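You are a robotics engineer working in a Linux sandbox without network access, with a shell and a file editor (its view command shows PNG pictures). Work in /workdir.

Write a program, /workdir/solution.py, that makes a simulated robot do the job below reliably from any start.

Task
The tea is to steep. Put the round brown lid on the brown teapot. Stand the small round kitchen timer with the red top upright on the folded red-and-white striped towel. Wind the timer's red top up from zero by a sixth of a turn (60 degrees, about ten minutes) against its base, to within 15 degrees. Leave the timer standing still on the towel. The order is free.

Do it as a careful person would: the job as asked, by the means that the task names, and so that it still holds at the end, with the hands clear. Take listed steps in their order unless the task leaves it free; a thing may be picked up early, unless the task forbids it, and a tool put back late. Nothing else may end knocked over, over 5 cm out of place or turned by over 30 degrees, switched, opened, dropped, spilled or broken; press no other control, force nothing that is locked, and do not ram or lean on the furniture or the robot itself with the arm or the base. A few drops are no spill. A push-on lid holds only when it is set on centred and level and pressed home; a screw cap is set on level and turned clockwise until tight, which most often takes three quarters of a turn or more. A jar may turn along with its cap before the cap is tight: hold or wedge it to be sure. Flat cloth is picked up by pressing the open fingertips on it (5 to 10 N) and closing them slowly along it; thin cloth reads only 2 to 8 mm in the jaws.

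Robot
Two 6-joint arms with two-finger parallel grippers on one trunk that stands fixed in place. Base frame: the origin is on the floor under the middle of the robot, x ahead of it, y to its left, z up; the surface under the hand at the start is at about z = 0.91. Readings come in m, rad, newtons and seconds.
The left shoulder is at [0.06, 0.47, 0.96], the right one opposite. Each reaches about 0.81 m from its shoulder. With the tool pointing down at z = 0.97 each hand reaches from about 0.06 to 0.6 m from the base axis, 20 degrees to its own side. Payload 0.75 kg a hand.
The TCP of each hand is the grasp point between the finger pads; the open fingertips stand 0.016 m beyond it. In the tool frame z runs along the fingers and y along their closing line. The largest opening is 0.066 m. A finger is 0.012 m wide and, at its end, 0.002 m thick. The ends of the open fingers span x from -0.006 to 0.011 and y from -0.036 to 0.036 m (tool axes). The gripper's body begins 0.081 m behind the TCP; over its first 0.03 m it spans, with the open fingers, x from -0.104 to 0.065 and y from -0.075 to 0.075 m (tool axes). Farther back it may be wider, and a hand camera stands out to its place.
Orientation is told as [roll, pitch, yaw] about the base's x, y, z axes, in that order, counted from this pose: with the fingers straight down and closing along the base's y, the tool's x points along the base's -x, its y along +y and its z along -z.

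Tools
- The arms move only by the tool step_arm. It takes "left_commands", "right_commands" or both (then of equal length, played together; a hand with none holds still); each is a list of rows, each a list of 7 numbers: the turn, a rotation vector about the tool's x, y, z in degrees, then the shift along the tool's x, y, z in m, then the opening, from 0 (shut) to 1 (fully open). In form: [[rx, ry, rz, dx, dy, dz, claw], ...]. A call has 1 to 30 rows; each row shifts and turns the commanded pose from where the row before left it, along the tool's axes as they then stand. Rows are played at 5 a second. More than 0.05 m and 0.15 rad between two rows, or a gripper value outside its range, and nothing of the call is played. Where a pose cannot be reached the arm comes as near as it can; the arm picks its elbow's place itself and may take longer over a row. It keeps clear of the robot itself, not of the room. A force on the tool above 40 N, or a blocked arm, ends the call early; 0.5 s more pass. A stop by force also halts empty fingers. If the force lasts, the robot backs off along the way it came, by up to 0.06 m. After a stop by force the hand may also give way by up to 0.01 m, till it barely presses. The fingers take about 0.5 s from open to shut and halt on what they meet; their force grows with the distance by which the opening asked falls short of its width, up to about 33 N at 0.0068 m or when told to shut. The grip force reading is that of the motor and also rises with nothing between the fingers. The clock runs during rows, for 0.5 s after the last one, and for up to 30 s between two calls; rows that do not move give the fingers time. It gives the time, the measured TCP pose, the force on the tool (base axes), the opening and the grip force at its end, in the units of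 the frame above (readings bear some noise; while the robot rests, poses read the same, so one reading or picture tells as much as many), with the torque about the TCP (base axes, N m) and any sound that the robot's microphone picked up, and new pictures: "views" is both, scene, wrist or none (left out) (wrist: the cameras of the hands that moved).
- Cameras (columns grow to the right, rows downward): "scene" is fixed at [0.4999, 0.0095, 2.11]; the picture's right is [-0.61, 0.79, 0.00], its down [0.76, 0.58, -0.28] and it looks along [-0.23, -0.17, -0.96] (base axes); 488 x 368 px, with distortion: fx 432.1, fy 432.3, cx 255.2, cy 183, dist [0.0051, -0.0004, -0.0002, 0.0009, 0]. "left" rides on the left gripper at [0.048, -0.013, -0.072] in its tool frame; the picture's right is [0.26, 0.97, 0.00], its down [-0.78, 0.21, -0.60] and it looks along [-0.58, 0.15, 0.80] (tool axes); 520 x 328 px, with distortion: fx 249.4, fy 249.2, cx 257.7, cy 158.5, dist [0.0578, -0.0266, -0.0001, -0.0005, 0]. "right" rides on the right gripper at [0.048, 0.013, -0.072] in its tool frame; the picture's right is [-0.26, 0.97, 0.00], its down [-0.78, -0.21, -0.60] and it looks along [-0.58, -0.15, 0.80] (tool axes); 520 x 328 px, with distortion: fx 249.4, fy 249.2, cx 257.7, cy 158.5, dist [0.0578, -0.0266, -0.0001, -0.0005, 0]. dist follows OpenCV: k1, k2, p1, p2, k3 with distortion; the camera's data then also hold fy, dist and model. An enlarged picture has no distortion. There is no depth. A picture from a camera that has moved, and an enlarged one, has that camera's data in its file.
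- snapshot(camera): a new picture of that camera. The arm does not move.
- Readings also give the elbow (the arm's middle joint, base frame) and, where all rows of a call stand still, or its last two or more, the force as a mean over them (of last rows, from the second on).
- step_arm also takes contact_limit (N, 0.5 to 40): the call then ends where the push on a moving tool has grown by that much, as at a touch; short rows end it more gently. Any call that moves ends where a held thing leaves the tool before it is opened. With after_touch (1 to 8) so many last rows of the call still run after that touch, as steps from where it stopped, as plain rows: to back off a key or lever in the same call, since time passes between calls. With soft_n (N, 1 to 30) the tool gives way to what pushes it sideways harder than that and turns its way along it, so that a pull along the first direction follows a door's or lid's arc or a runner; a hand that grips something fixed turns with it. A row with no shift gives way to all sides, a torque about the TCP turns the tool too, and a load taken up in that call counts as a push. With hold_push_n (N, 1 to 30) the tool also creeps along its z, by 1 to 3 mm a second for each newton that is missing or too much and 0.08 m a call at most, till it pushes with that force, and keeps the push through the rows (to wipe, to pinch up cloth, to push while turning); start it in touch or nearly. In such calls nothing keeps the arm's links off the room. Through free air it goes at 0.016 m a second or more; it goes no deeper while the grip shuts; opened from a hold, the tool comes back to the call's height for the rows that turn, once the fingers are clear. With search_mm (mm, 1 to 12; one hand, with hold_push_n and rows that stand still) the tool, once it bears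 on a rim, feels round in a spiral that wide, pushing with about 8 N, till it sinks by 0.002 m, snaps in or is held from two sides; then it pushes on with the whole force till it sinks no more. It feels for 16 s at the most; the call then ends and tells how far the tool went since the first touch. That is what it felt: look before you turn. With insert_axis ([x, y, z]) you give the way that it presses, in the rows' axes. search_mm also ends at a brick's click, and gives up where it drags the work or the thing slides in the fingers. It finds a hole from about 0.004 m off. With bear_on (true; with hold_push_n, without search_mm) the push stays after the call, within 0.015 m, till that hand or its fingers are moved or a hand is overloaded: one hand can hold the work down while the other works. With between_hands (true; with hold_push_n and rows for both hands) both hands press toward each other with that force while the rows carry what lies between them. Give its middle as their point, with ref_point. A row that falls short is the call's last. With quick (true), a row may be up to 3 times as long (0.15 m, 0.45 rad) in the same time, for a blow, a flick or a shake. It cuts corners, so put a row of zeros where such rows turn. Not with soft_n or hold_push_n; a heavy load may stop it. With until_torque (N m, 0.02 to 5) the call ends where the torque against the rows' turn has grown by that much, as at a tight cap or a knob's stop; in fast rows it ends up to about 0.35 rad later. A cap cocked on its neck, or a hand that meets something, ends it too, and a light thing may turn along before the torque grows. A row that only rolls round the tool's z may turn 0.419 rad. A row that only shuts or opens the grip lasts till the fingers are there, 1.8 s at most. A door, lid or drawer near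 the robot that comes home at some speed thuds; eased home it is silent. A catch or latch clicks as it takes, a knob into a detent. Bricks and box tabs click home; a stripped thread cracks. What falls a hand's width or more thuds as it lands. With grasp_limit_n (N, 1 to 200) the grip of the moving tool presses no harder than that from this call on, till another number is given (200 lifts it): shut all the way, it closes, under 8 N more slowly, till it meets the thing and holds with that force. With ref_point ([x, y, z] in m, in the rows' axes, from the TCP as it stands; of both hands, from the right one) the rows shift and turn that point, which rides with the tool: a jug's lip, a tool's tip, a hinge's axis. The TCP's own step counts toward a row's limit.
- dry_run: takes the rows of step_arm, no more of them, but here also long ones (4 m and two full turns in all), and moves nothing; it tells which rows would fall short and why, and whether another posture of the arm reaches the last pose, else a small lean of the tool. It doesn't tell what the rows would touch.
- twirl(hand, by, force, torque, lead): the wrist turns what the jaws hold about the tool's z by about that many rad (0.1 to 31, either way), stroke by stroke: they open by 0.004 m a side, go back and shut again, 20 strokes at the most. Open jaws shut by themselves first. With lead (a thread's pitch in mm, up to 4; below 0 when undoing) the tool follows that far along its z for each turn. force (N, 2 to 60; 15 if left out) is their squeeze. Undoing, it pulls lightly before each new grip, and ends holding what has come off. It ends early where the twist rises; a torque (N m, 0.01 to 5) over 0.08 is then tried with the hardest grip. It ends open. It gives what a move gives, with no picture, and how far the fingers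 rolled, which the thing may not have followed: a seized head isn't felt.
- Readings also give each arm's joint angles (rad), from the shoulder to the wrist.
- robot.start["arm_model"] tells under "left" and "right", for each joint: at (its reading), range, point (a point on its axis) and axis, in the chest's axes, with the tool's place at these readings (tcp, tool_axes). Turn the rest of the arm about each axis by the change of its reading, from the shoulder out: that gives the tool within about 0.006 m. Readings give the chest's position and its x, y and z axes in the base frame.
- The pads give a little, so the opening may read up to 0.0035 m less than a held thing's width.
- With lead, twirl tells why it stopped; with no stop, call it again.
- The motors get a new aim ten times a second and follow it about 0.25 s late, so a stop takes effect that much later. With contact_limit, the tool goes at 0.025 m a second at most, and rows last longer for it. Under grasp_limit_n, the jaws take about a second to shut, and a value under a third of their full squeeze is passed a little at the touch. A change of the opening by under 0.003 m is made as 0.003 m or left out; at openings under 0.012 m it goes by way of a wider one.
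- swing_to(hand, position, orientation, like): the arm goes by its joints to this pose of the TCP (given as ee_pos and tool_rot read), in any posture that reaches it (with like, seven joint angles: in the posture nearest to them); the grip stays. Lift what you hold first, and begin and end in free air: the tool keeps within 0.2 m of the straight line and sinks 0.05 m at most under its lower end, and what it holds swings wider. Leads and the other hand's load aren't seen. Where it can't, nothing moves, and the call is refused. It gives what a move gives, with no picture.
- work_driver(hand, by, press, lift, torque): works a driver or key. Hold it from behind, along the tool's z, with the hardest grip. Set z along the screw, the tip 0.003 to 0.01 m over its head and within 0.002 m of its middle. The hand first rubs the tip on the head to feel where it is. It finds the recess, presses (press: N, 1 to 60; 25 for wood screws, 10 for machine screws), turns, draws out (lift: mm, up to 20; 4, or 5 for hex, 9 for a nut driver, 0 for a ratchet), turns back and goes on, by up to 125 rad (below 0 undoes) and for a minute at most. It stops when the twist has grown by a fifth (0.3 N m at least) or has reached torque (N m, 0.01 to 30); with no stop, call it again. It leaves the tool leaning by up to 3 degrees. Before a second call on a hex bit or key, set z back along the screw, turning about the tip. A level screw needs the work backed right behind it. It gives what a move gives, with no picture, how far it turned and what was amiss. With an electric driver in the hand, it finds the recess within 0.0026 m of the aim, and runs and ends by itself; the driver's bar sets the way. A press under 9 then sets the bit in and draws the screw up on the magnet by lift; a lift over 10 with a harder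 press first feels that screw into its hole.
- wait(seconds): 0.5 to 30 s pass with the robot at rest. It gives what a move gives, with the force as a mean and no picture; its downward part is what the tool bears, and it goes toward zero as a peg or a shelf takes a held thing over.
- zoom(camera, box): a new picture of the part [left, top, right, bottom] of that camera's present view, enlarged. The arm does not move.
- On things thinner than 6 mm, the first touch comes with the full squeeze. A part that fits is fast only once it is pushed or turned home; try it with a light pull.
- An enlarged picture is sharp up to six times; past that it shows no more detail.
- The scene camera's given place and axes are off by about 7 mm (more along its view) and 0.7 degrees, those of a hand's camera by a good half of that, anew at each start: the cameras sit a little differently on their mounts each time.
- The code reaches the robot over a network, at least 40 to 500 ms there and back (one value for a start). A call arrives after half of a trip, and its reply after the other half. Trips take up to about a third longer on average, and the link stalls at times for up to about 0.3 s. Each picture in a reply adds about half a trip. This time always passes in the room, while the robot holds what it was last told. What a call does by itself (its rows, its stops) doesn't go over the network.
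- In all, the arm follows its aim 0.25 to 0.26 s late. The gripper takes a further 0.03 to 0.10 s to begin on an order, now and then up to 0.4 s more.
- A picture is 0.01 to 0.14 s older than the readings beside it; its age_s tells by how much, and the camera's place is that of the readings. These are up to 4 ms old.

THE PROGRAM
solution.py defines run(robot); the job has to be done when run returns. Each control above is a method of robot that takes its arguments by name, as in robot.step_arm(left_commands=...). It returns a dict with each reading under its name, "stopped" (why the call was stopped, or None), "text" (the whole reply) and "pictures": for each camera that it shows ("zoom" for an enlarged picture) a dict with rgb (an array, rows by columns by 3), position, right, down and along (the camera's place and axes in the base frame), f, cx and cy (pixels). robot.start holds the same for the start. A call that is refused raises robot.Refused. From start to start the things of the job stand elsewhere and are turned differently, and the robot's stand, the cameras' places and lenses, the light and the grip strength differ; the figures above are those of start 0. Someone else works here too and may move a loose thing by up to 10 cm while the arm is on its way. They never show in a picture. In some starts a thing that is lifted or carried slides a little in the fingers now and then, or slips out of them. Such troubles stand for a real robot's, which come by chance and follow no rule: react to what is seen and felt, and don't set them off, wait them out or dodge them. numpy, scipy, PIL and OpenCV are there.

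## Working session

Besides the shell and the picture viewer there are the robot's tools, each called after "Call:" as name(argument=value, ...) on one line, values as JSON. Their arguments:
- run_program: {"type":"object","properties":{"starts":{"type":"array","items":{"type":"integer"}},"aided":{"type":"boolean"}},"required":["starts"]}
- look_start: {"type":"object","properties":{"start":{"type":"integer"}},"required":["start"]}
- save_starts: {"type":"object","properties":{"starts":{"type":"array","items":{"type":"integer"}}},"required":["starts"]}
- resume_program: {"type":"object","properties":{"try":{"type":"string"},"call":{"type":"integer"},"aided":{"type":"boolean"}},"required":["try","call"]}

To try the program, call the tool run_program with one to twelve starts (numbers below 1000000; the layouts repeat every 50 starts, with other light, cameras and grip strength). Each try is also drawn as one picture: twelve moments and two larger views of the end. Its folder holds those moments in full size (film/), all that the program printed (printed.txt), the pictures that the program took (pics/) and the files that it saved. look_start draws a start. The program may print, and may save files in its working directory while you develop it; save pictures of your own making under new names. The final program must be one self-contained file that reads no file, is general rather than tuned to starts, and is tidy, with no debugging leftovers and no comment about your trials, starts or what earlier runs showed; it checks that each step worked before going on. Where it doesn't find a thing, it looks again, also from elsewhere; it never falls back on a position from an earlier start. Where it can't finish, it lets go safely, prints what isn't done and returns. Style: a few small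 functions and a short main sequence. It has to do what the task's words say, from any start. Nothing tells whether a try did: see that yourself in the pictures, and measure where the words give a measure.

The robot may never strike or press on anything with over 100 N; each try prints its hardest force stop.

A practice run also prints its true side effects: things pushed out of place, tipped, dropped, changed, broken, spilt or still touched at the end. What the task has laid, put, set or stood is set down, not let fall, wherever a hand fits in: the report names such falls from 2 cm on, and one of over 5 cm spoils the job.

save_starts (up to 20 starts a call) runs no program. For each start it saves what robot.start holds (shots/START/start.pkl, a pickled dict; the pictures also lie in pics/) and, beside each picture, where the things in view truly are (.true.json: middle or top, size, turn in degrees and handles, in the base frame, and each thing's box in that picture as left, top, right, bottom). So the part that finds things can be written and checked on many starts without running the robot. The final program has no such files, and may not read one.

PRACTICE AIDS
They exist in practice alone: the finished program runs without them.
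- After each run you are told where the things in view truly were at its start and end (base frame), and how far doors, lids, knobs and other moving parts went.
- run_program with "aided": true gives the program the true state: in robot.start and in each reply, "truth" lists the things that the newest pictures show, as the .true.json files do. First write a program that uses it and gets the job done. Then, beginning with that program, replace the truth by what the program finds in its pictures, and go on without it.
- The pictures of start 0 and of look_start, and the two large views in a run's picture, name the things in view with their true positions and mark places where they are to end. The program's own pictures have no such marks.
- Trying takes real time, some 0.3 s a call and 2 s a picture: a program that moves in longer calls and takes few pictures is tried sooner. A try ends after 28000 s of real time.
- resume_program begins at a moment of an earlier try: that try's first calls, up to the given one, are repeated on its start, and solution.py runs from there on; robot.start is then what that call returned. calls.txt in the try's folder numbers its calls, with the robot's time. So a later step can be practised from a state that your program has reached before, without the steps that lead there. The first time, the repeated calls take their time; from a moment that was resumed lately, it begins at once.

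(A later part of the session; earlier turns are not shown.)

View /workdir/runs/013_start7/film.png

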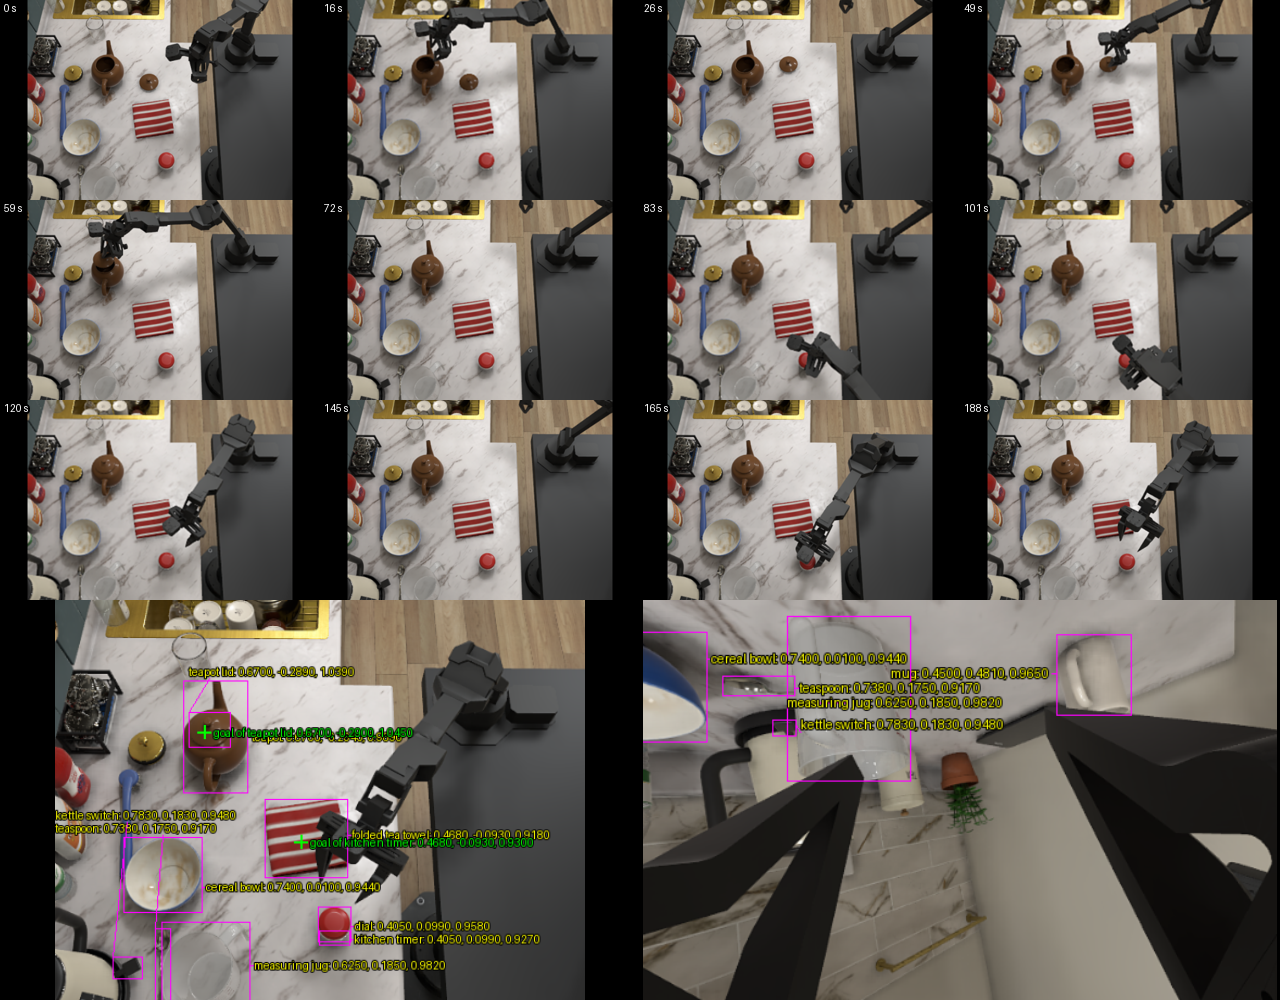

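```bash
cd /workdir && wc -l dev/main.py && cat dev/main.py
```

```text
652 dev/main.py
"""Put the lid on the teapot, wind the timer by a sixth of a turn and stand it on the towel."""
from collections import namedtuple
from contextlib import suppress
from functools import partial
from itertools import product

import cv2
import numpy as np
from numpy.linalg import inv, norm
from scipy.ndimage import binary_closing, find_objects, label, map_coordinates, maximum_filter1d
from scipy.optimize import least_squares
from scipy.spatial.transform import Rotation

COUNTER, TOWEL_TOP, LID_SEAT = 0.91, 0.927, 1.019
UP, LEVEL = np.array([0.0, 0.0, 1.0]), np.array([1.0, 1.0, 0.0])
RUN_DOWN = 2 * np.pi / 3600  # rad a second
WIND = np.radians(64)  # a little over a sixth of a turn, as the timer runs while it is carried

# A round thing, in metres from its foot: the colour, radius and height of the disc that it shows
# from above, its clearest edge with that edge's rings of (radius, height), and the height and
# width at which it is gripped.
Shape = namedtuple("Shape", "name colour radius height edge rings grip width")
TIMER = Shape("timer", "red", 0.031, 0.053, "red",
              [(0.0305, 0.049), (0.029, 0.055), (0.0278, 0.057), (0.0195, 0.061)], 0.047, 0.061)
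LID = Shape("lid", "brown", 0.043, 0.008, "brown",
            [(0.0364, 0.0), (0.043, 0.008), (0.041, 0.0103), (0.029, 0.0163), (0.011, 0.0195)], 0.035, 0.019)
POT = Shape("teapot", "brown", 0.07, 0.06, "hole", [(0.0384, 0.1155)], 0.1155, None)

# The back, tip and front edges of one open finger, and other points, in the tool's frame.
FINGER = np.array([[(14.6, 48.0, -15.0), (8.3, 35.4, 15.7)],
                   [(8.3, 33.0, 15.7), (-1.45, 33.0, 15.7)],
                   [(-1.45, 33.0, 15.7), (-12.2, 35.9, -15.0)]]) / 1000
WRIST, PADS = np.array([0, 0, -0.2]), np.array([0.003, 0, 0.007])
NEAR, MIDWAY, FAR = np.array([(-0.015, 0, 0.06), (-0.03, 0, 0.11), (-0.07, 0, 0.17)])


class Failed(Exception):
    """A step did not work."""


# ---------------------------------------------------------------- geometry

def frame(turn=(0, 0, 0), shift=(0, 0, 0)):
    """The 4 x 4 pose with this rotation vector and origin."""
    pose = np.eye(4)
    pose[:3, :3], pose[:3, 3] = cv2.Rodrigues(np.array(turn, float))[0], shift
    return pose


def twist(pose):
    """A pose's rotation vector and origin."""
    return np.r_[Rotation.from_matrix(pose[:3, :3]).as_rotvec(), pose[:3, 3]]


def apply(pose, points):
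    return points @ pose[:3, :3].T + pose[:3, 3]


def at_height(point, z):
    return np.r_[point[:2], z]


def ring(radius, z, angles):
    return np.c_[radius * np.cos(angles), radius * np.sin(angles), np.full(len(angles), z)]


def tamed(errors):
    """Errors, in units of their spread, shrunk so that stray ones count for little."""
    return np.sign(errors) * np.sqrt(np.log1p(np.square(errors)))


# ---------------------------------------------------------------- seeing

def is_colour(colour, rgb):
    """Which pixels are red, brown, pale or dark."""
    r, g, b = np.moveaxis(rgb, -1, 0)
    if colour == "pale":
        return np.minimum(r, np.minimum(g, b)) > 115
    if colour == "dark":
        return np.maximum(r, np.maximum(g, b)) < 75
    low, high = {"red": (-0.2, 0.22), "brown": (0.3, 0.6)}[colour]
    return (r - b > 0.25 * r + 3) & (g - b > low * (r - b)) & (g - b < high * (r - b))


class View:
    """A white-balanced picture with its camera."""

    def __init__(self, picture, pose=None):
        rgb = cv2.GaussianBlur(picture["rgb"].astype(np.float32), (0, 0), 0.7)
        pale = rgb.min(2)
        self.rgb = rgb * 200 / np.median(rgb[pale >= np.percentile(pale, 70)], 0)
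        axes = Rotation.from_matrix(np.transpose([picture[name] for name in ("right", "down", "along")]))
        self.pose = frame(axes.as_rotvec(), picture["position"]) if pose is None else pose
        self.focal = np.array([picture["f"], picture.get("fy", picture["f"])])
        self.middle = np.array([picture["cx"], picture["cy"]])
        self.lens = picture.get("dist", (0, 0))[:2]

    def pixels(self, points, pose=np.eye(4)):
        """Where points of a thing at this pose show."""
        local = apply(inv(self.pose) @ pose, points)
        flat = local[..., :2] / np.maximum(local[..., 2:], 1e-3)
        square = np.minimum(np.sum(flat ** 2, -1, keepdims=True), 2.0)
        return flat * (1 + self.lens[0] * square + self.lens[1] * square ** 2) * self.focal + self.middle

    def colours(self, pixels):
        """The colours at these pixels; black outside the picture."""
        at = [pixels[..., 1], pixels[..., 0]]
        return np.stack([map_coordinates(self.rgb[..., c], at, order=1) for c in range(3)], -1)

    def edges(self, kind, pixels, normals, reach):
        """The best edge of this kind along each outward normal, and whether there is one."""
        steps = np.arange(-reach - 2, reach + 2.1, 0.5)
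        rgb = self.colours(pixels[:, None] + steps[:, None] * normals[:, None])
        inside, outside = rgb[:, :-8], rgb[:, 8:]
        if kind == "hole":
            channel, fits = 0, is_colour("brown", outside) & (inside[..., 0] < 0.7 * outside[..., 0])
        else:
            channel, fits = 2, is_colour(kind, inside) & ~is_colour(kind, outside)
        rise = rgb[:, 5:-3, channel] - rgb[:, 3:-5, channel]
        fits &= (inside.max(-1) > 0) & (rise > 5)
        row, best = np.arange(len(pixels)), np.argmax((rise * fits)[:, 1:-1], 1) + 1
        before, peak, after = (rise[row, best + k] for k in (-1, 0, 1))
        fine = np.clip(0.5 * (before - after) / np.minimum(before - 2 * peak + after, -1e-6), -1, 1)
        return pixels + (steps[best + 4] + 0.5 * fine)[:, None] * normals, fits[row, best]


def round_outline(shape, view, pose):
    """The kind of a round thing's edge, points on its outline and their normals in the picture."""
    angles = np.linspace(0, 2 * np.pi, 240, endpoint=False)
    points = np.vstack([ring(radius, z, angles) for radius, z in shape.rings])
    normals = ring(1, 0, angles[::3])[:, :2]
    return shape.edge, points[np.argmax(view.pixels(points, pose) @ normals.T, 0)], normals


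def finger_outline(view, pose):
    """The same for the two open fingers."""
    edges = np.vstack([FINGER, FINGER[:, ::-1] * [1, -1, 1]])
    along = np.diff(view.pixels(edges, pose), axis=1)[:, 0]
    normals = along[:, ::-1] * [-1, 1] / norm(along, axis=1, keepdims=True)
    return "dark", np.vstack(np.linspace(edges[:, 0], edges[:, 1], 12)[1:-1]), np.tile(normals, (10, 1))


def fit(view, outline, pose, turn, shift, reach=16):
    """Move a pose, known to within turn and shift, till the outline lies on the picture's edges.

    Gives the share of the outline that was found, and the pose."""
    change, spread = np.zeros(6), np.repeat([turn, shift], 3)

    def moved(change):
        return pose @ frame(change[:3], change[3:])

    def miss(change):
        return found * np.sum((view.pixels(points, moved(change)) - edges) * normals, 1)

    for span in (reach, reach / 2, 4, 3, 2):
        kind, points, normals = outline(view, moved(change))
        edges, found = view.edges(kind, view.pixels(points, moved(change)), normals, span)
        change = least_squares(lambda change: np.r_[tamed(miss(change) / (span / 4)), change / spread],
                               change, x_scale=spread, max_nfev=8).x
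    return np.mean(found & (np.abs(miss(change)) < 1)), moved(change)


def from_above(view, z, cell):
    """The counter's reachable part as a grid of points at this height, and the colour seen at each."""
    x, y = np.meshgrid(np.arange(0.15, 0.87, cell), np.arange(-0.62, 0.62, cell), indexing="ij")
    points = np.stack([x, y, np.full_like(x, z)], -1)
    return points, view.colours(view.pixels(points))


def discs(view, shape, ground, cell=0.003):
    """The likeliest places for a round thing's foot: discs of its colour and size with none around them."""
    points, rgb = from_above(view, ground + shape.height, cell)
    own = is_colour(shape.colour, rgb)
    size = int(1.5 * shape.radius / cell)
    radius = np.hypot(*np.mgrid[-size:size + 1, -size:size + 1]) * cell / shape.radius
    disc, around = radius < 0.95, (radius > 1.1) & (radius < 1.45)
    score = cv2.filter2D(own - 1.0 * (~own & ~is_colour("dark", rgb)), -1, disc / disc.sum())
    score -= cv2.filter2D(1.5 * own, -1, around / around.sum())
    for _ in range(3):
        best = np.unravel_index(np.argmax(score), score.shape)
        if score[best] > 0.15:
            yield at_height(points[best], ground)
        score[norm(points - points[best], axis=-1) < 1.5 * shape.radius] = -1


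def find_round(shape, view):
    """The foot of a round thing in a view from afar, or None."""
    fits = [fit(view, partial(round_outline, shape), frame(shift=foot), 0.005, 0.01, reach=8)
            for foot in discs(view, shape, COUNTER)]
    share, pose = max(fits, key=lambda found: found[0], default=(0, None))
    return at_height(pose[:3, 3], COUNTER) if share > 0.6 else None


def find_towel(view, cell=0.003):
    """The middle of the towel's top, where the red stripes are densest. Or None."""
    points, rgb = from_above(view, TOWEL_TOP, cell)
    red = cv2.GaussianBlur(1.0 * is_colour("red", rgb), (0, 0), 0.05 / cell, borderType=cv2.BORDER_CONSTANT)
    return points[np.unravel_index(np.argmax(red), red.shape)] if red.max() > 0.38 else None


def has_moved(before, after, colour, spot):
    """Whether the thing of this colour at a spot has moved, as far as the dark arm leaves it in sight."""
    (points, old), (_, new) = (from_above(view, spot[2], 0.003) for view in (before, after))
    swapped = is_colour(colour, old) & is_colour("pale", new) | is_colour("pale", old) & is_colour(colour, new)
    return swapped[norm(points - spot, axis=-1) < 0.125].mean() > 0.04


def is_covered(view, pot):
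    """Whether the teapot shows brown where its dark mouth was."""
    angles = np.linspace(0, 2 * np.pi, 60)
    top, side = (view.colours(view.pixels(pot + ring(radius, z, angles))) for radius, z in ((0.022, 0.12), (0.056, 0.1)))
    return is_colour("brown", top).mean() > 0.7 and np.median(top[:, 0]) > 0.75 * np.median(side[:, 0])


def unrolled(view, pose, low, high, angles):
    """The colours round the timer's side between two heights, a column for each angle."""
    return view.colours(view.pixels(np.array([ring(0.0306, z, angles) for z in np.linspace(low, high, 12)]), pose))


def read_scale(view, pose):
    """The direction of the timer's red mark and the angle that its scale shows there; None where unseen."""
    x, y, _ = apply(inv(pose), view.pose[:3, 3])
    angles = np.arctan2(y, x) + np.radians(np.arange(-60, 60.1, 0.5))
    base = unrolled(view, pose, 0.026, 0.031, angles).mean(0)
    red = cv2.GaussianBlur((base[:, 0] - base[:, 1]) / (base[:, 0] + 20), (0, 0), 1.5).ravel()
    if red.max() < 0.3:
        return None, None
    mark = angles[np.argmax(red)]
    band = unrolled(view, pose, 0.0425, 0.0465, angles)[..., 1]
    ink = band.min(0) < 0.72 * maximum_filter1d(band.mean(0), 41)
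    for (number,) in find_objects(label(binary_closing(ink, np.ones(9)))[0]):
        past, width = mark - np.mean(angles[number]), np.degrees(np.ptp(angles[number]))
        if abs(past) < np.radians(32) and 3 < width < 22 and 8 < number.start < number.stop < len(angles) - 8:
            return mark, past + (np.pi / 3 if width > 10 else 0)  # the wide "10" or the narrow "0"
    return mark, None


# ---------------------------------------------------------------- a hand

class Hand:
    """One arm with its gripper and camera. It learns its joints' offsets from the things it sees.

    A place for it is (x, y, z, lean, roll, yaw): the tool leans from straight down away from the
    shoulder, rolls about its own axis and yaws about the upright."""

    JOINTS = [0, 1, 3, 4, 5, 6]
    LIFTING = np.array([0, 1, 1, 0, 0, 0])
    # How far each joint trails its aim when it turns back (or up), and when it turns forth (or down).
    LAGS = np.array([(-4, -35, -15, -3, -6, -3), (4, 2, 4, 3, 6, 3)]) / 1000

    def __init__(self, robot, side):
        self.robot, self.side = robot, side
        model, chest = robot.start["arm_model"][side], np.array(robot.start["chest position"])
        self.zero, self.axes, pivots = (np.array(model[key])[self.JOINTS] for key in ("at", "axis", "point"))
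        self.pivots, self.shoulder = pivots + chest, pivots[1] + chest
        self.tool = frame(Rotation.from_matrix(np.transpose(model["tool_axes"])).as_rotvec(), model["tcp"] + chest)
        self.offsets, self.sightings, self.visit, self.opening = np.zeros(6), [], 0, 1.0
        self.read(robot.start)
        self.mount = inv(self.pose) @ View(robot.start["pictures"][side]).pose
        self.place = None

    def read(self, reply):
        self.reply = reply
        self.joints = np.array(reply[self.side + "_joint angles"])[self.JOINTS]
        self.gap = reply[self.side + "_finger_gap"]

    def forward(self, joints):
        """The tool's pose at these joint angles."""
        pose = np.eye(4)
        for angle, axis, pivot in zip(joints - self.zero, self.axes, self.pivots):
            link = frame(angle * axis)
            link[:3, 3] = pivot - link[:3, :3] @ pivot
            pose = pose @ link
        return pose @ self.tool

    @property
    def pose(self):
        """Where the tool truly is."""
        return self.forward(self.joints + self.offsets)

    @property
    def holding(self):
        return self.opening == 0 and self.gap > 0.008

    def away(self, point):
        """How far a point lies from the shoulder, seen from above."""
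        return norm((point - self.shoulder) * LEVEL)

    def pose_at(self, place):
        x, y, _ = place[:3] - self.shoulder
        lean, roll, yaw = place[3:]
        return frame((np.arctan2(y, x) + yaw) * UP, place[:3]) @ frame((0, np.pi - lean, 0)) @ frame(roll * UP)

    def place_for(self, point, at, least_lean, roll=0.0, yaw=0.0):
        """The place that has a point at `at` in the tool's frame, leaning as far as it must to reach."""
        for lean in np.arange(least_lean, 1.3, 0.005):
            place = np.r_[point, lean, roll, yaw]
            for _ in range(4):
                place[:3] = point - self.pose_at(place)[:3, :3] @ at
            if norm(apply(self.pose_at(place), WRIST) - self.shoulder) < 0.592:
                return place
        raise Failed("out of reach")

    def solve(self, place, joints):
        """True joint angles near these for a place; unless it yaws, with the forearm unrolled."""
        goal, free = inv(self.pose_at(place)), np.array([1, 1, 1, place[5] != 0, 1, 1])
        joints = joints * free

        def miss(joints):
            return twist(goal @ self.forward(joints)) * [0.2, 0.2, 0.2, 1, 1, 1]

        for _ in range(4):
            now = miss(joints)
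            slope = np.transpose([miss(joints + nudge) - now for nudge in 1e-4 * np.diag(free)]) / 1e-4
            joints = joints - np.linalg.solve(slope.T @ slope + 2e-5 * np.eye(6), slope.T @ now)
< truncated lines 318-334 >
..."out of reach")

    def follow(self, path, lags):
        """Lead the joints through these true angles, each aimed beyond them by its lag, and note the lags."""
        forth = np.diff([self.joints + self.offsets, *path], axis=0) >= 0
        aims = path - self.offsets + np.where(forth, lags[1], lags[0])
        self.play([self.forward(aim) for aim in aims])
        self.lags = np.where([~forth[-1], forth[-1]], aims[-1] - self.joints, lags)

    def go(self, point, at, lean, roll=0.0, yaw=0.0, speed=0.15, lags=LAGS):
        """Move in a straight line till a point lies at `at` in the tool's frame."""
        place, path = self.place_for(point, at, lean, roll, yaw), [self.joints + self.offsets]
        change = place - self.place
        count = int(max(norm(change[:3]) * 5 / speed, norm(change[3:]) / 0.13)) + 1
        for between in np.linspace(self.place, place, count + 1)[1:]:
            path.append(self.solve(between, path[-1]))
        self.follow(np.array(path[1:]), lags)
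        self.place = place

    def sink(self, point, at, lean):
        """The same slowly downward. The stiff shoulder and elbow never turn back: the lean gives instead."""
        start, self.place[3] = self.joints + self.offsets, lean
        facing = inv(self.pose_at(self.place))

        def miss(change):
            pose = self.forward(start + change)
            return np.r_[(apply(pose, at) - point) * [1, 1, 0.4], 0.02 * twist(facing @ pose)[:3], 0.003 * change]

        change = least_squares(miss, np.full(6, 0.01), bounds=(self.LIFTING - 1, 1), x_scale=0.01, gtol=1e-12).x
        count = int(norm(apply(self.pose, at) - point) / 0.008) + 1
        self.follow(np.linspace(start, start + change, count + 1)[1:], self.lags)
        self.place[:3] = self.pose[:3, 3]

    def lower(self, point, at, lean, within):
        """Sink till the point is that near to its spot in the tool's frame."""
        for _ in range(6):
            self.sink(point, at, lean)
            miss = apply(self.pose, at) - point
            if norm(miss[:2]) < within and miss[2] < 0.002:
                return
            if norm(self.aim[:3, 3] - self.forward(self.joints)[:3, 3]) > 0.025:
                break
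        if norm(miss[:2]) > 2 * within or miss[2] > 0.004:
            raise Failed("something is in the hand's way")

    def park(self):
        """Rise clear of everything and swing out of the scene camera's way."""
        home = self.shoulder + [0.19, 0.06 * self.shoulder[1], 0.2]
        if self.place is not None and norm(self.place[:3] - home) < 0.001:
            return
        if self.place is not None:
            self.go(at_height(self.place, 1.13), np.zeros(3), *self.place[3:])
        self.place, self.visit = np.r_[home, 0, 0, 0], self.visit + 1
        self.aim = self.pose_at(self.place)
        angles = Rotation.from_matrix(self.aim[:3, :3] @ np.diag([-1, 1, -1])).as_euler("xyz")
        self.read(self.robot.swing_to(hand=self.side, position=home.tolist(), orientation=angles.tolist(),
                                      like=self.robot.start[self.side + "_joint angles"]))

    def grip(self, shape):
        """Shut the fingers on a thing."""
        self.opening, self.visit = 0.0, self.visit + 1
        self.play([self.aim] * 3)
        if abs(self.gap - shape.width) > 0.003:
            raise Failed(f"the {shape.name} is not in the fingers")

    def release(self):
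        """Open the fingers and draw them back."""
        self.opening = 1.0
        self.play([self.aim] * 3)
        self.go(self.place[:3] + 0.03 * UP, 0.04 * UP, *self.place[3:], speed=0.06)

    def let_go(self):
        """Lower whatever is still in the fingers till it is borne, and release it."""
        while self.holding and self.pose[2, 3] > COUNTER + 0.06:
            start = self.pose[:3, 3]
            self.sink(start - 0.012 * UP, np.zeros(3), self.place[3])
            if start[2] - self.pose[2, 3] < 0.003:
                break
        if self.opening == 0:
            self.release()

    def view(self):
        """A picture from the hand's camera, placed where that truly is."""
        self.play([self.aim], views="wrist")
        view = View(self.reply["pictures"][self.side], self.pose @ self.mount)
        if not self.sightings:  # the open fingers in it tell how the camera sits on the hand
            share, tool = fit(view, finger_outline, self.pose, 0.004, 0.004, reach=28)
            if share > 0.7:
                self.mount = inv(tool) @ view.pose
                view.pose = self.pose @ self.mount
        return view

    def zoom(self, point):
        """An enlarged picture of what lies round a point."""
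        self.play([self.aim])
        view = View(self.robot.start["pictures"][self.side], self.pose @ self.mount)
        half = np.array([73, 46])
        middle = np.clip(view.pixels(point), half, view.rgb.shape[1::-1] - half).astype(int)
        reply = self.robot.zoom(camera=self.side, box=np.r_[middle - half, middle + half].tolist())
        return View(reply["pictures"]["zoom"], view.pose)

    def learn(self, shape, seen, ground):
        """Fit the joints' offsets so that all things seen stand upright on their ground and stay put.

        Gives the foot of the thing just seen."""
        in_hand = inv(self.pose) @ seen @ frame(shift=shape.grip * UP)
        self.sightings.append(((shape.name, self.visit), self.joints, in_hand, ground + shape.grip))

        def misfit(offsets):
            errors, last = [], {}
            for name, joints, in_hand, z in self.sightings:
                pose = self.forward(joints + offsets) @ in_hand
                spot = pose[:2, 3]
                errors += [*pose[:2, 2] / 0.024, (pose[2, 3] - z) / 0.003, *(spot - last.get(name, spot)) / 0.004]
                last[name] = spot
            return np.r_[2 * tamed(np.array(errors)), offsets / [0.02, 0.02, 0.02, 0.06, 0.06, 0.06]]

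        self.offsets = least_squares(misfit, self.offsets, x_scale=0.01).x
        return (self.pose @ in_hand)[:3, 3] - shape.grip * UP


# ---------------------------------------------------------------- handling

def sight(hand, shape, foot, slack=0.012):
    """Look at a thing that should stand within `slack` of `foot`. Gives where its foot is."""
    view = hand.view()
    ground = min(COUNTER, TOWEL_TOP, LID_SEAT, key=lambda z: abs(z - foot[2]))
    guesses = [guess for guess in (foot, *discs(view, shape, ground)) if norm(guess - foot) < slack]
    fits = [fit(view, partial(round_outline, shape), frame(shift=guess), 0.05, 0.02) for guess in guesses]
    share, seen = max(fits, key=lambda found: found[0])
    if share < 0.4 or norm(seen[:3, 3] - foot) > slack:
        raise Failed(f"the {shape.name} is not where it was")
    return hand.learn(shape, seen, ground)


def inspect(hand, shape, foot):
    """Measure a thing that was seen from afar, from two sides."""
    hand.go(foot + shape.height * UP, FAR, 0.1)
    foot = sight(hand, shape, foot, 0.1)
    hand.go(foot + shape.height * UP, MIDWAY, 0.5, roll=0.3)
    return sight(hand, shape, foot, 0.03)


def pick(hand, shape, foot, lean, yaw):
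    """Look once more from near by, come down and grip. Gives the thing's pose in the tool's frame."""
    hand.go(foot + shape.grip * UP, NEAR, lean, yaw=yaw)
    foot = sight(hand, shape, foot, 0.02)
    hand.go(foot + (shape.grip + 0.04) * UP, PADS, lean, yaw=yaw)
    for height in (0.022, 0.01, 0):
        hand.lower(foot + (shape.grip + height) * UP, PADS, lean, 0.002)
    hand.grip(shape)
    return inv(hand.pose) @ frame(shift=foot)


def bring(hand, shape, held, goal):
    """Lift a held thing and hold it over its goal. Gives its pose in the tool's frame, as it may have slid."""
    foot, lean = apply(hand.pose, held[:3, 3]), np.arctan2(-held[0, 2], -held[2, 2])
    z = max(foot[2], goal[2] + 0.045, LID_SEAT + 0.045 if foot[2] > LID_SEAT - 0.02 else 0)
    hand.go(at_height(foot, z), held[:3, 3], lean, yaw=hand.place[5], speed=0.08)
    hand.go(at_height(goal, z), held[:3, 3], lean + 0.06)
    if z > goal[2] + 0.05:
        hand.go(goal + 0.045 * UP, held[:3, 3], lean + 0.06)
    share, seen = fit(hand.view(), partial(round_outline, shape), hand.pose @ held, 0.08, 0.004)
    return inv(hand.pose) @ seen if share > 0.25 else held


def set_down(hand, shape, held, goal):
    """Lower a held thing upright onto its goal, feel that it is borne there and let go."""
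    foot, lean = held[:3, 3], np.arctan2(-held[0, 2], -held[2, 2])
    for height, within in ((0.025, 0.002), (0.013, 0.0012)):
        hand.lower(goal + height * UP, foot, lean + 1.5 * height, within)
    hand.sink(goal - 0.008 * UP, foot, lean)
    if abs(apply(hand.pose, foot)[2] - goal[2]) > 0.004:
        raise Failed(f"the {shape.name} does not sit down there")
    hand.release()


def read_dial(hand, foot):
    """Look round the timer for its mark and face it. Gives the angle that it shows, or None."""
    x, y, _ = hand.shoulder - foot
    sides = list(np.arctan2(y, x) + np.array([0, 1.7, 3.0, -1.7]))
    for _ in range(6):
        side = sides.pop(0)
        eye = foot + ring(0.13, 0.26, np.array([side]))[0]
        x, y, _ = hand.shoulder - eye
        roll = (np.arctan2(y, x) - side + np.pi) % (2 * np.pi) - np.pi
        hand.go(eye, hand.mount[:3, 3], 0.0, np.clip(roll, -2.85, 2.85))
        view = hand.zoom(foot + 0.035 * UP)
        share, pose = fit(view, partial(round_outline, TIMER), frame(shift=foot), 0.01, 0.01, reach=40)
        mark, angle = read_scale(view, pose)
        if mark is not None and np.cos(mark - side) > 0.87:
            return angle
        if mark is not None:
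            sides.insert(0, mark)
        if not sides:
            return None


def turn_dial(hand, foot, angle):
    """Turn the timer's top clockwise while pressing its base onto the counter. Gives where its foot is."""
    held = pick(hand, TIMER, foot, 0.2, angle / 2)
    foot, lags = apply(hand.pose, held[:3, 3]), hand.lags[[1, 1]] * hand.LIFTING
    for yaw in (angle / 2, -angle / 2):
        hand.go(foot + (TIMER.grip - 0.007) * UP, PADS, 0.2, yaw=yaw, speed=0.05, lags=lags)
    hand.release()
    return foot


# ---------------------------------------------------------------- the job

class Job:
    """The steps. Each finds its things anew, checks its result and may be tried again."""

    def __init__(self, robot):
        self.robot, self.hands = robot, [Hand(robot, side) for side in ("left", "right")]
        self.rings_at = 0.0

    def attempt(self, step, what):
        """Try a step till it works; else clear the hands and say that it is not done."""
        for _ in range(5):
            try:
                return step()
            except (Failed, self.robot.Refused) as trouble:
                why = trouble
        with suppress(Failed, self.robot.Refused):
            self.survey()
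        print(f"Not done: {what} ({why}).")

    def overview(self):
        return View(self.robot.snapshot(camera="scene")["pictures"]["scene"])

    def survey(self):
        """The scene camera's view, with the hands emptied and out of its way."""
        for hand in self.hands:
            hand.let_go()
            hand.park()
        return self.overview()

    def locate(self, view, name, find):
        """Find a thing in this view or, failing that, with the hands' cameras."""
        spot = find(view)
        for x, y, hand in product((0.3, 0.5), (0.4, 0.1), self.hands):
            if spot is None:
                hand.go(np.array([x, np.copysign(y, hand.shoulder[1]), COUNTER]), 1.6 * FAR, 0.1)
                spot = find(hand.view())
                hand.park()
        if spot is None:
            raise Failed(f"the {name} is nowhere to be seen")
        return spot

    def nearest(self, *points):
        return min(self.hands, key=lambda hand: max(map(hand.away, points)))

    def carry(self, hand, shape, foot, goal, goal_moved):
        """Take a thing to its goal; where that fails, put it back."""
        def check_goal():
            if goal_moved(self.overview()):
                raise Failed(f"the place for the {shape.name} has moved")

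        lean = max(hand.place_for(end + (shape.grip + 0.005) * UP, PADS, 0.4)[3] for end in (foot, goal))
        if lean > 1.2:
            raise Failed("out of reach")
        yaw = np.copysign(0.9 * max(lean - 0.55, 0), -hand.shoulder[1])  # keeps the wrist bent
        hand.go(at_height(foot, hand.place[2]), PADS, 0.4, yaw=yaw)
        held = pick(hand, shape, foot, lean, yaw)
        check_goal()
        try:
            held = bring(hand, shape, held, goal)
            check_goal()
            set_down(hand, shape, held, goal)
        finally:
            if hand.holding:
                set_down(hand, shape, bring(hand, shape, held, foot), foot)

    def put_lid(self):
        view = self.survey()
        lid, pot = (self.locate(view, shape.name, partial(find_round, shape)) for shape in (LID, POT))
        hand = self.nearest(lid, pot)
        lid = inspect(hand, LID, lid)
        hand.go(pot + POT.grip * UP, MIDWAY, 0.4)
        foot = sight(hand, POT, pot, 0.05)
        hand.go(foot + 0.15 * UP, NEAR, 0.55)
        seat = sight(hand, POT, foot, 0.02) + (LID_SEAT - COUNTER) * UP
        self.carry(hand, LID, lid, seat, lambda now: has_moved(view, now, "brown", pot + POT.height * UP))
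        if not is_covered(self.survey(), pot):
            raise Failed("the teapot is still open")

    def dial(self, hand):
        """What the timer should show by now."""
        return max(self.rings_at - hand.reply["time"], 0) * RUN_DOWN

    def wind_timer(self):
        foot = self.locate(self.survey(), "timer", partial(find_round, TIMER))
        hand = self.nearest(foot)
        foot = inspect(hand, TIMER, foot)
        for _ in range(4):
            shown = read_dial(hand, foot) if self.rings_at else None
            if shown is not None:
                self.rings_at = hand.reply["time"] + shown / RUN_DOWN
            missing = WIND - self.dial(hand)
            if abs(missing) < np.radians(6):
                return
            foot = turn_dial(hand, foot, missing - np.radians(2))
            self.rings_at = hand.reply["time"] + WIND / RUN_DOWN
        raise Failed("its top does not stay at the angle")

    def stand_timer(self):
        view = self.survey()
        foot, towel = self.locate(view, "timer", partial(find_round, TIMER)), self.locate(view, "towel", find_towel)
        hand = self.nearest(foot, towel)
        self.carry(hand, TIMER, inspect(hand, TIMER, foot), towel, lambda now: has_moved(view, now, "red", towel))
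        hand.go(towel + TIMER.height * UP, MIDWAY, 0.4)
        sight(hand, TIMER, towel, 0.02)
        self.survey()


def run(robot):
    job = Job(robot)
    job.attempt(job.put_lid, "the lid is not on the teapot")
    job.attempt(job.wind_timer, "the timer is not wound by a sixth of a turn")
    job.attempt(job.stand_timer, "the timer does not stand on the towel")
```

```bash
cd /workdir && ls dev runs | head -150; cat dev/log.py; cat dev/mk.sh; cat dev/show.sh
```

```text
dev:
chk.py
core.py
fing.py
fing2.py
fitarm.py
fric.py
gt.py
lib0.py
log.py
m1.png
m2.png
main.py
mk.sh
mont.py
old
p1_vision.py
p2_hand.py
p9_log.py
prof.py
prof2.py
show.sh
summ.py
t_col.py
t_fk.py
t_moved.py
t_reach.py
t_scene.py
t_towel.py
v1.py
x1.py
x2.py
x3.py
x4.py
x5.py
x6.py

runs:
003_start4
004_start14
004_start3
005_start3
006_start14
007_start14
008_start4
009_start5
010_start5
011_start22
011_start5
012_start22
012_start38
012_start5
013_start0
013_start10
013_start16
013_start21
013_start22
013_start7


# ---- development logging
import pickle, functools, time as _time
class Recorder:
    def __init__(s, robot): s.r=robot; s.start=robot.start; s.Refused=robot.Refused; s.log=[('start',{},robot.start)]; s.t=0; s.truth={}
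    def __getattr__(s, n):
        f=getattr(s.r,n)
        def g(**k):
            o=f(**k); s.log.append((n,k,{a:b for a,b in o.items() if a!='text'})); s.t=o.get('time',s.t)
            for x in o.get('truth',[]): s.truth[x['name']]=x
            if o.get('stopped'): say('STOPPED',n,o['stopped'])
            for l in o.get('text','').split('\n'):
                if any(w in l.lower() for w in ('sound','heard','thud','click','short')): say('TEXT',l)
            return o
        return g
OUT=open('out.txt','w'); REC=None; EXTRA=[]
def say(*a):
    print(f'{len(REC.log)-1:3} {REC.t:5.1f}',*[np.round(x,4) if isinstance(x,(np.ndarray,float,np.floating)) else x for x in a],file=OUT,flush=True)
def tru(*names):
    out=[]
    for n in names:
        t=REC.truth.get(n)
        if t: out.append(f"{n}:{t['now']}" if n=='dial' else f"{n}:{t['centre']} yaw{t['yaw']} tilt{t['tilt']}")
    return ' '.join(out)
NAMES={'timer':('kitchen timer','dial'),'lid':('teapot lid',),'teapot':('teapot',),'knob':('teapot lid',)}
def onpot():
    a,b=REC.truth.get('teapot lid'),REC.truth.get('teapot')
    if not a or not b: return ''
    c=np.array(b['centre']); u=(np.array(b['handles'][0])-c)*LEVEL; c=c+0.004*u/norm(u)
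    d=np.array(a['centre'])-at_height(c,1.039); u=(c-[0.06,-0.47,0])*LEVEL; u/=norm(u)
    return f"lid-mouth {np.round(1000*np.r_[d@u,d@np.cross(UP,u),d[2]],1)} tilt {a['tilt']}" if norm(d[:2])<0.06 else ''
def peek(tag,*names):
    if 'truth' in REC.start: REC.snapshot(camera='scene'); say('   TRUE',tag,tru(*names),onpot() if 'teapot' in names else '')
def st(h,tag='',point=None,at=None,lean=None):
    m=twist(inv(h.pose_at(h.place))@h.pose); d=h.pose[:3,3]-h.place[:3] if point is None else apply(h.pose,at)-point
    u=(h.place[:3]-h.shoulder)*LEVEL; u/=norm(u); m[3:]=d@u,d@np.cross(UP,u),d[2]
    q=h.joints.copy()
    for _ in range(3): q=q+np.linalg.lstsq(np.transpose([twist(inv(h.forward(q))@h.forward(q+e)) for e in 1e-4*np.eye(6)])/1e-4,twist(inv(h.forward(q))@h.aim),rcond=1e-3)[0]
    f=lambda v,n:'['+' '.join(f'{x:.{n}f}' for x in v)+']'
    say(f"  {tag} {h.side[0]}",f(h.place,3),'miss',f(m[3:]*1000,1),f(np.degrees(m[:3]),1),'lag',f((q-h.joints)*1000,0),'q',f(h.joints,2),'F',f(h.reply[h.side+'_wrist_force'],0),'gap',h.gap)
def _wrap(owner,name,after):
    f=getattr(owner,name) if isinstance(owner,type) else owner[name]
    @functools.wraps(f)
    def g(*a,**k):
        r=f(*a,**k); after(r,*a,**k); return r
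    setattr(owner,name,g) if isinstance(owner,type) else owner.__setitem__(name,g)
_G=globals(); _fits=[]
_wrap(_G,'fit',lambda r,*a,**k:_fits.append(r))
def _learn(r,h,shape,seen,ground):
    share=[q for q,p in _fits if p is seen]; P=h.pose@h.sightings[-1][2]
    say('sight',h.side[0],shape.name,np.round(share,2),'raw',seen[:3,3],'->',r,np.degrees(P[:2,2]).round(1),'offs',np.degrees(h.offsets).round(1),tru(*NAMES[shape.name]))
_wrap(Hand,'learn',_learn)
_wrap(Hand,'go',lambda r,h,*a,**k:st(h,'go'))
_wrap(Hand,'sink',lambda r,h,p,at,lean:st(h,'sink',p,at))
_wrap(Hand,'view',lambda r,h:EXTRA.append(('view',len(REC.log)-1,r.pose,h.pose,h.side)))
_wrap(Hand,'grip',lambda r,h,s:st(h,'grip'))
_wrap(Hand,'zoom',lambda r,h,p:EXTRA.append(('zoom',len(REC.log)-1,r.pose,p)))
_wrap(_G,'read_scale',lambda r,v,p:(say('scale',[None if x is None else round(np.degrees(x),1) for x in r],'share',_fits[-1][0],tru('kitchen timer','dial')),EXTRA.append(('scale',len(REC.log)-1,v.pose,p))))
def _init(self,*a):
    Exception.__init__(self,*a); say('FAILED',*a)
Failed.__init__=_init
def _moved(r,before,after,colour,spot):
    (points, old), (_, new) = (from_above(view, spot[2], 0.003) for view in (before, after))
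    sw = is_colour(colour, old) & is_colour("pale", new) | is_colour("pale", old) & is_colour(colour, new)
    say('has_moved',r,sw[norm(points - spot, axis=-1) < 0.125].mean(),tru('teapot') if colour=='brown' else tru('folded tea towel'),onpot() if colour=='brown' else '')
_wrap(_G,'has_moved',_moved)
def _cov(r,view,pot):
    angles = np.linspace(0, 2 * np.pi, 60)
    top, side = (view.colours(view.pixels(pot + ring(radius, z, angles))) for radius, z in ((0.022, 0.12), (0.056, 0.1)))
    say('covered',r,is_colour("brown", top).mean(),np.median(top[:, 0])/np.median(side[:, 0]),onpot())
_wrap(_G,'is_covered',_cov)
_wrap(Job,'locate',lambda r,j,v,name,f:say('located',name,r))
def _bring(r,h,shape,held,goal):
    say('held',shape.name,'share',_fits[-1][0],'change',np.degrees(twist(inv(held)@r)[:3]).round(1),((r-held)[:3,3]*1000).round(1),'foot',(r[:3,3]*1000).round(1))
    EXTRA.append(('held',len(REC.log)-1,shape.name,held,r,h.pose,goal)); st(h,'hover',goal,r[:3,3])
_wrap(_G,'bring',_bring)
def _lower(r,h,p,at,lean,within):
    if within<0.0015 and p[2]>1 and 'truth' in REC.start:
        REC.snapshot(camera='scene'); u=(p-h.shoulder)*LEVEL; u/=norm(u); d=apply(h.pose,at)-p+0.013*UP
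        say('ALIGN believed',np.round(1000*np.r_[d@u,d@np.cross(UP,u),d[2]],1),onpot(),'lean',lean)
_wrap(Hand,'lower',_lower)
_run=run
def run(robot):
    global REC
    REC=Recorder(robot)
    try: _run(REC); say('END',tru('kitchen timer','dial','folded tea towel'),onpot())
    finally: pickle.dump((REC.log,EXTRA),open('log.pkl','wb'))
#!/bin/bash
cd /workdir; cat dev/main.py "$@" dev/log.py > solution.py
#!/bin/bash
# brief log of the runs with this prefix
for d in /workdir/runs/$1*; do echo "== $(basename $d)"; grep -vE "^ *[0-9]+ +[0-9.]+ +(go|sink|grip|hover) |located| sight " $d/out.txt | cut -c1-${2:-170}; done
```

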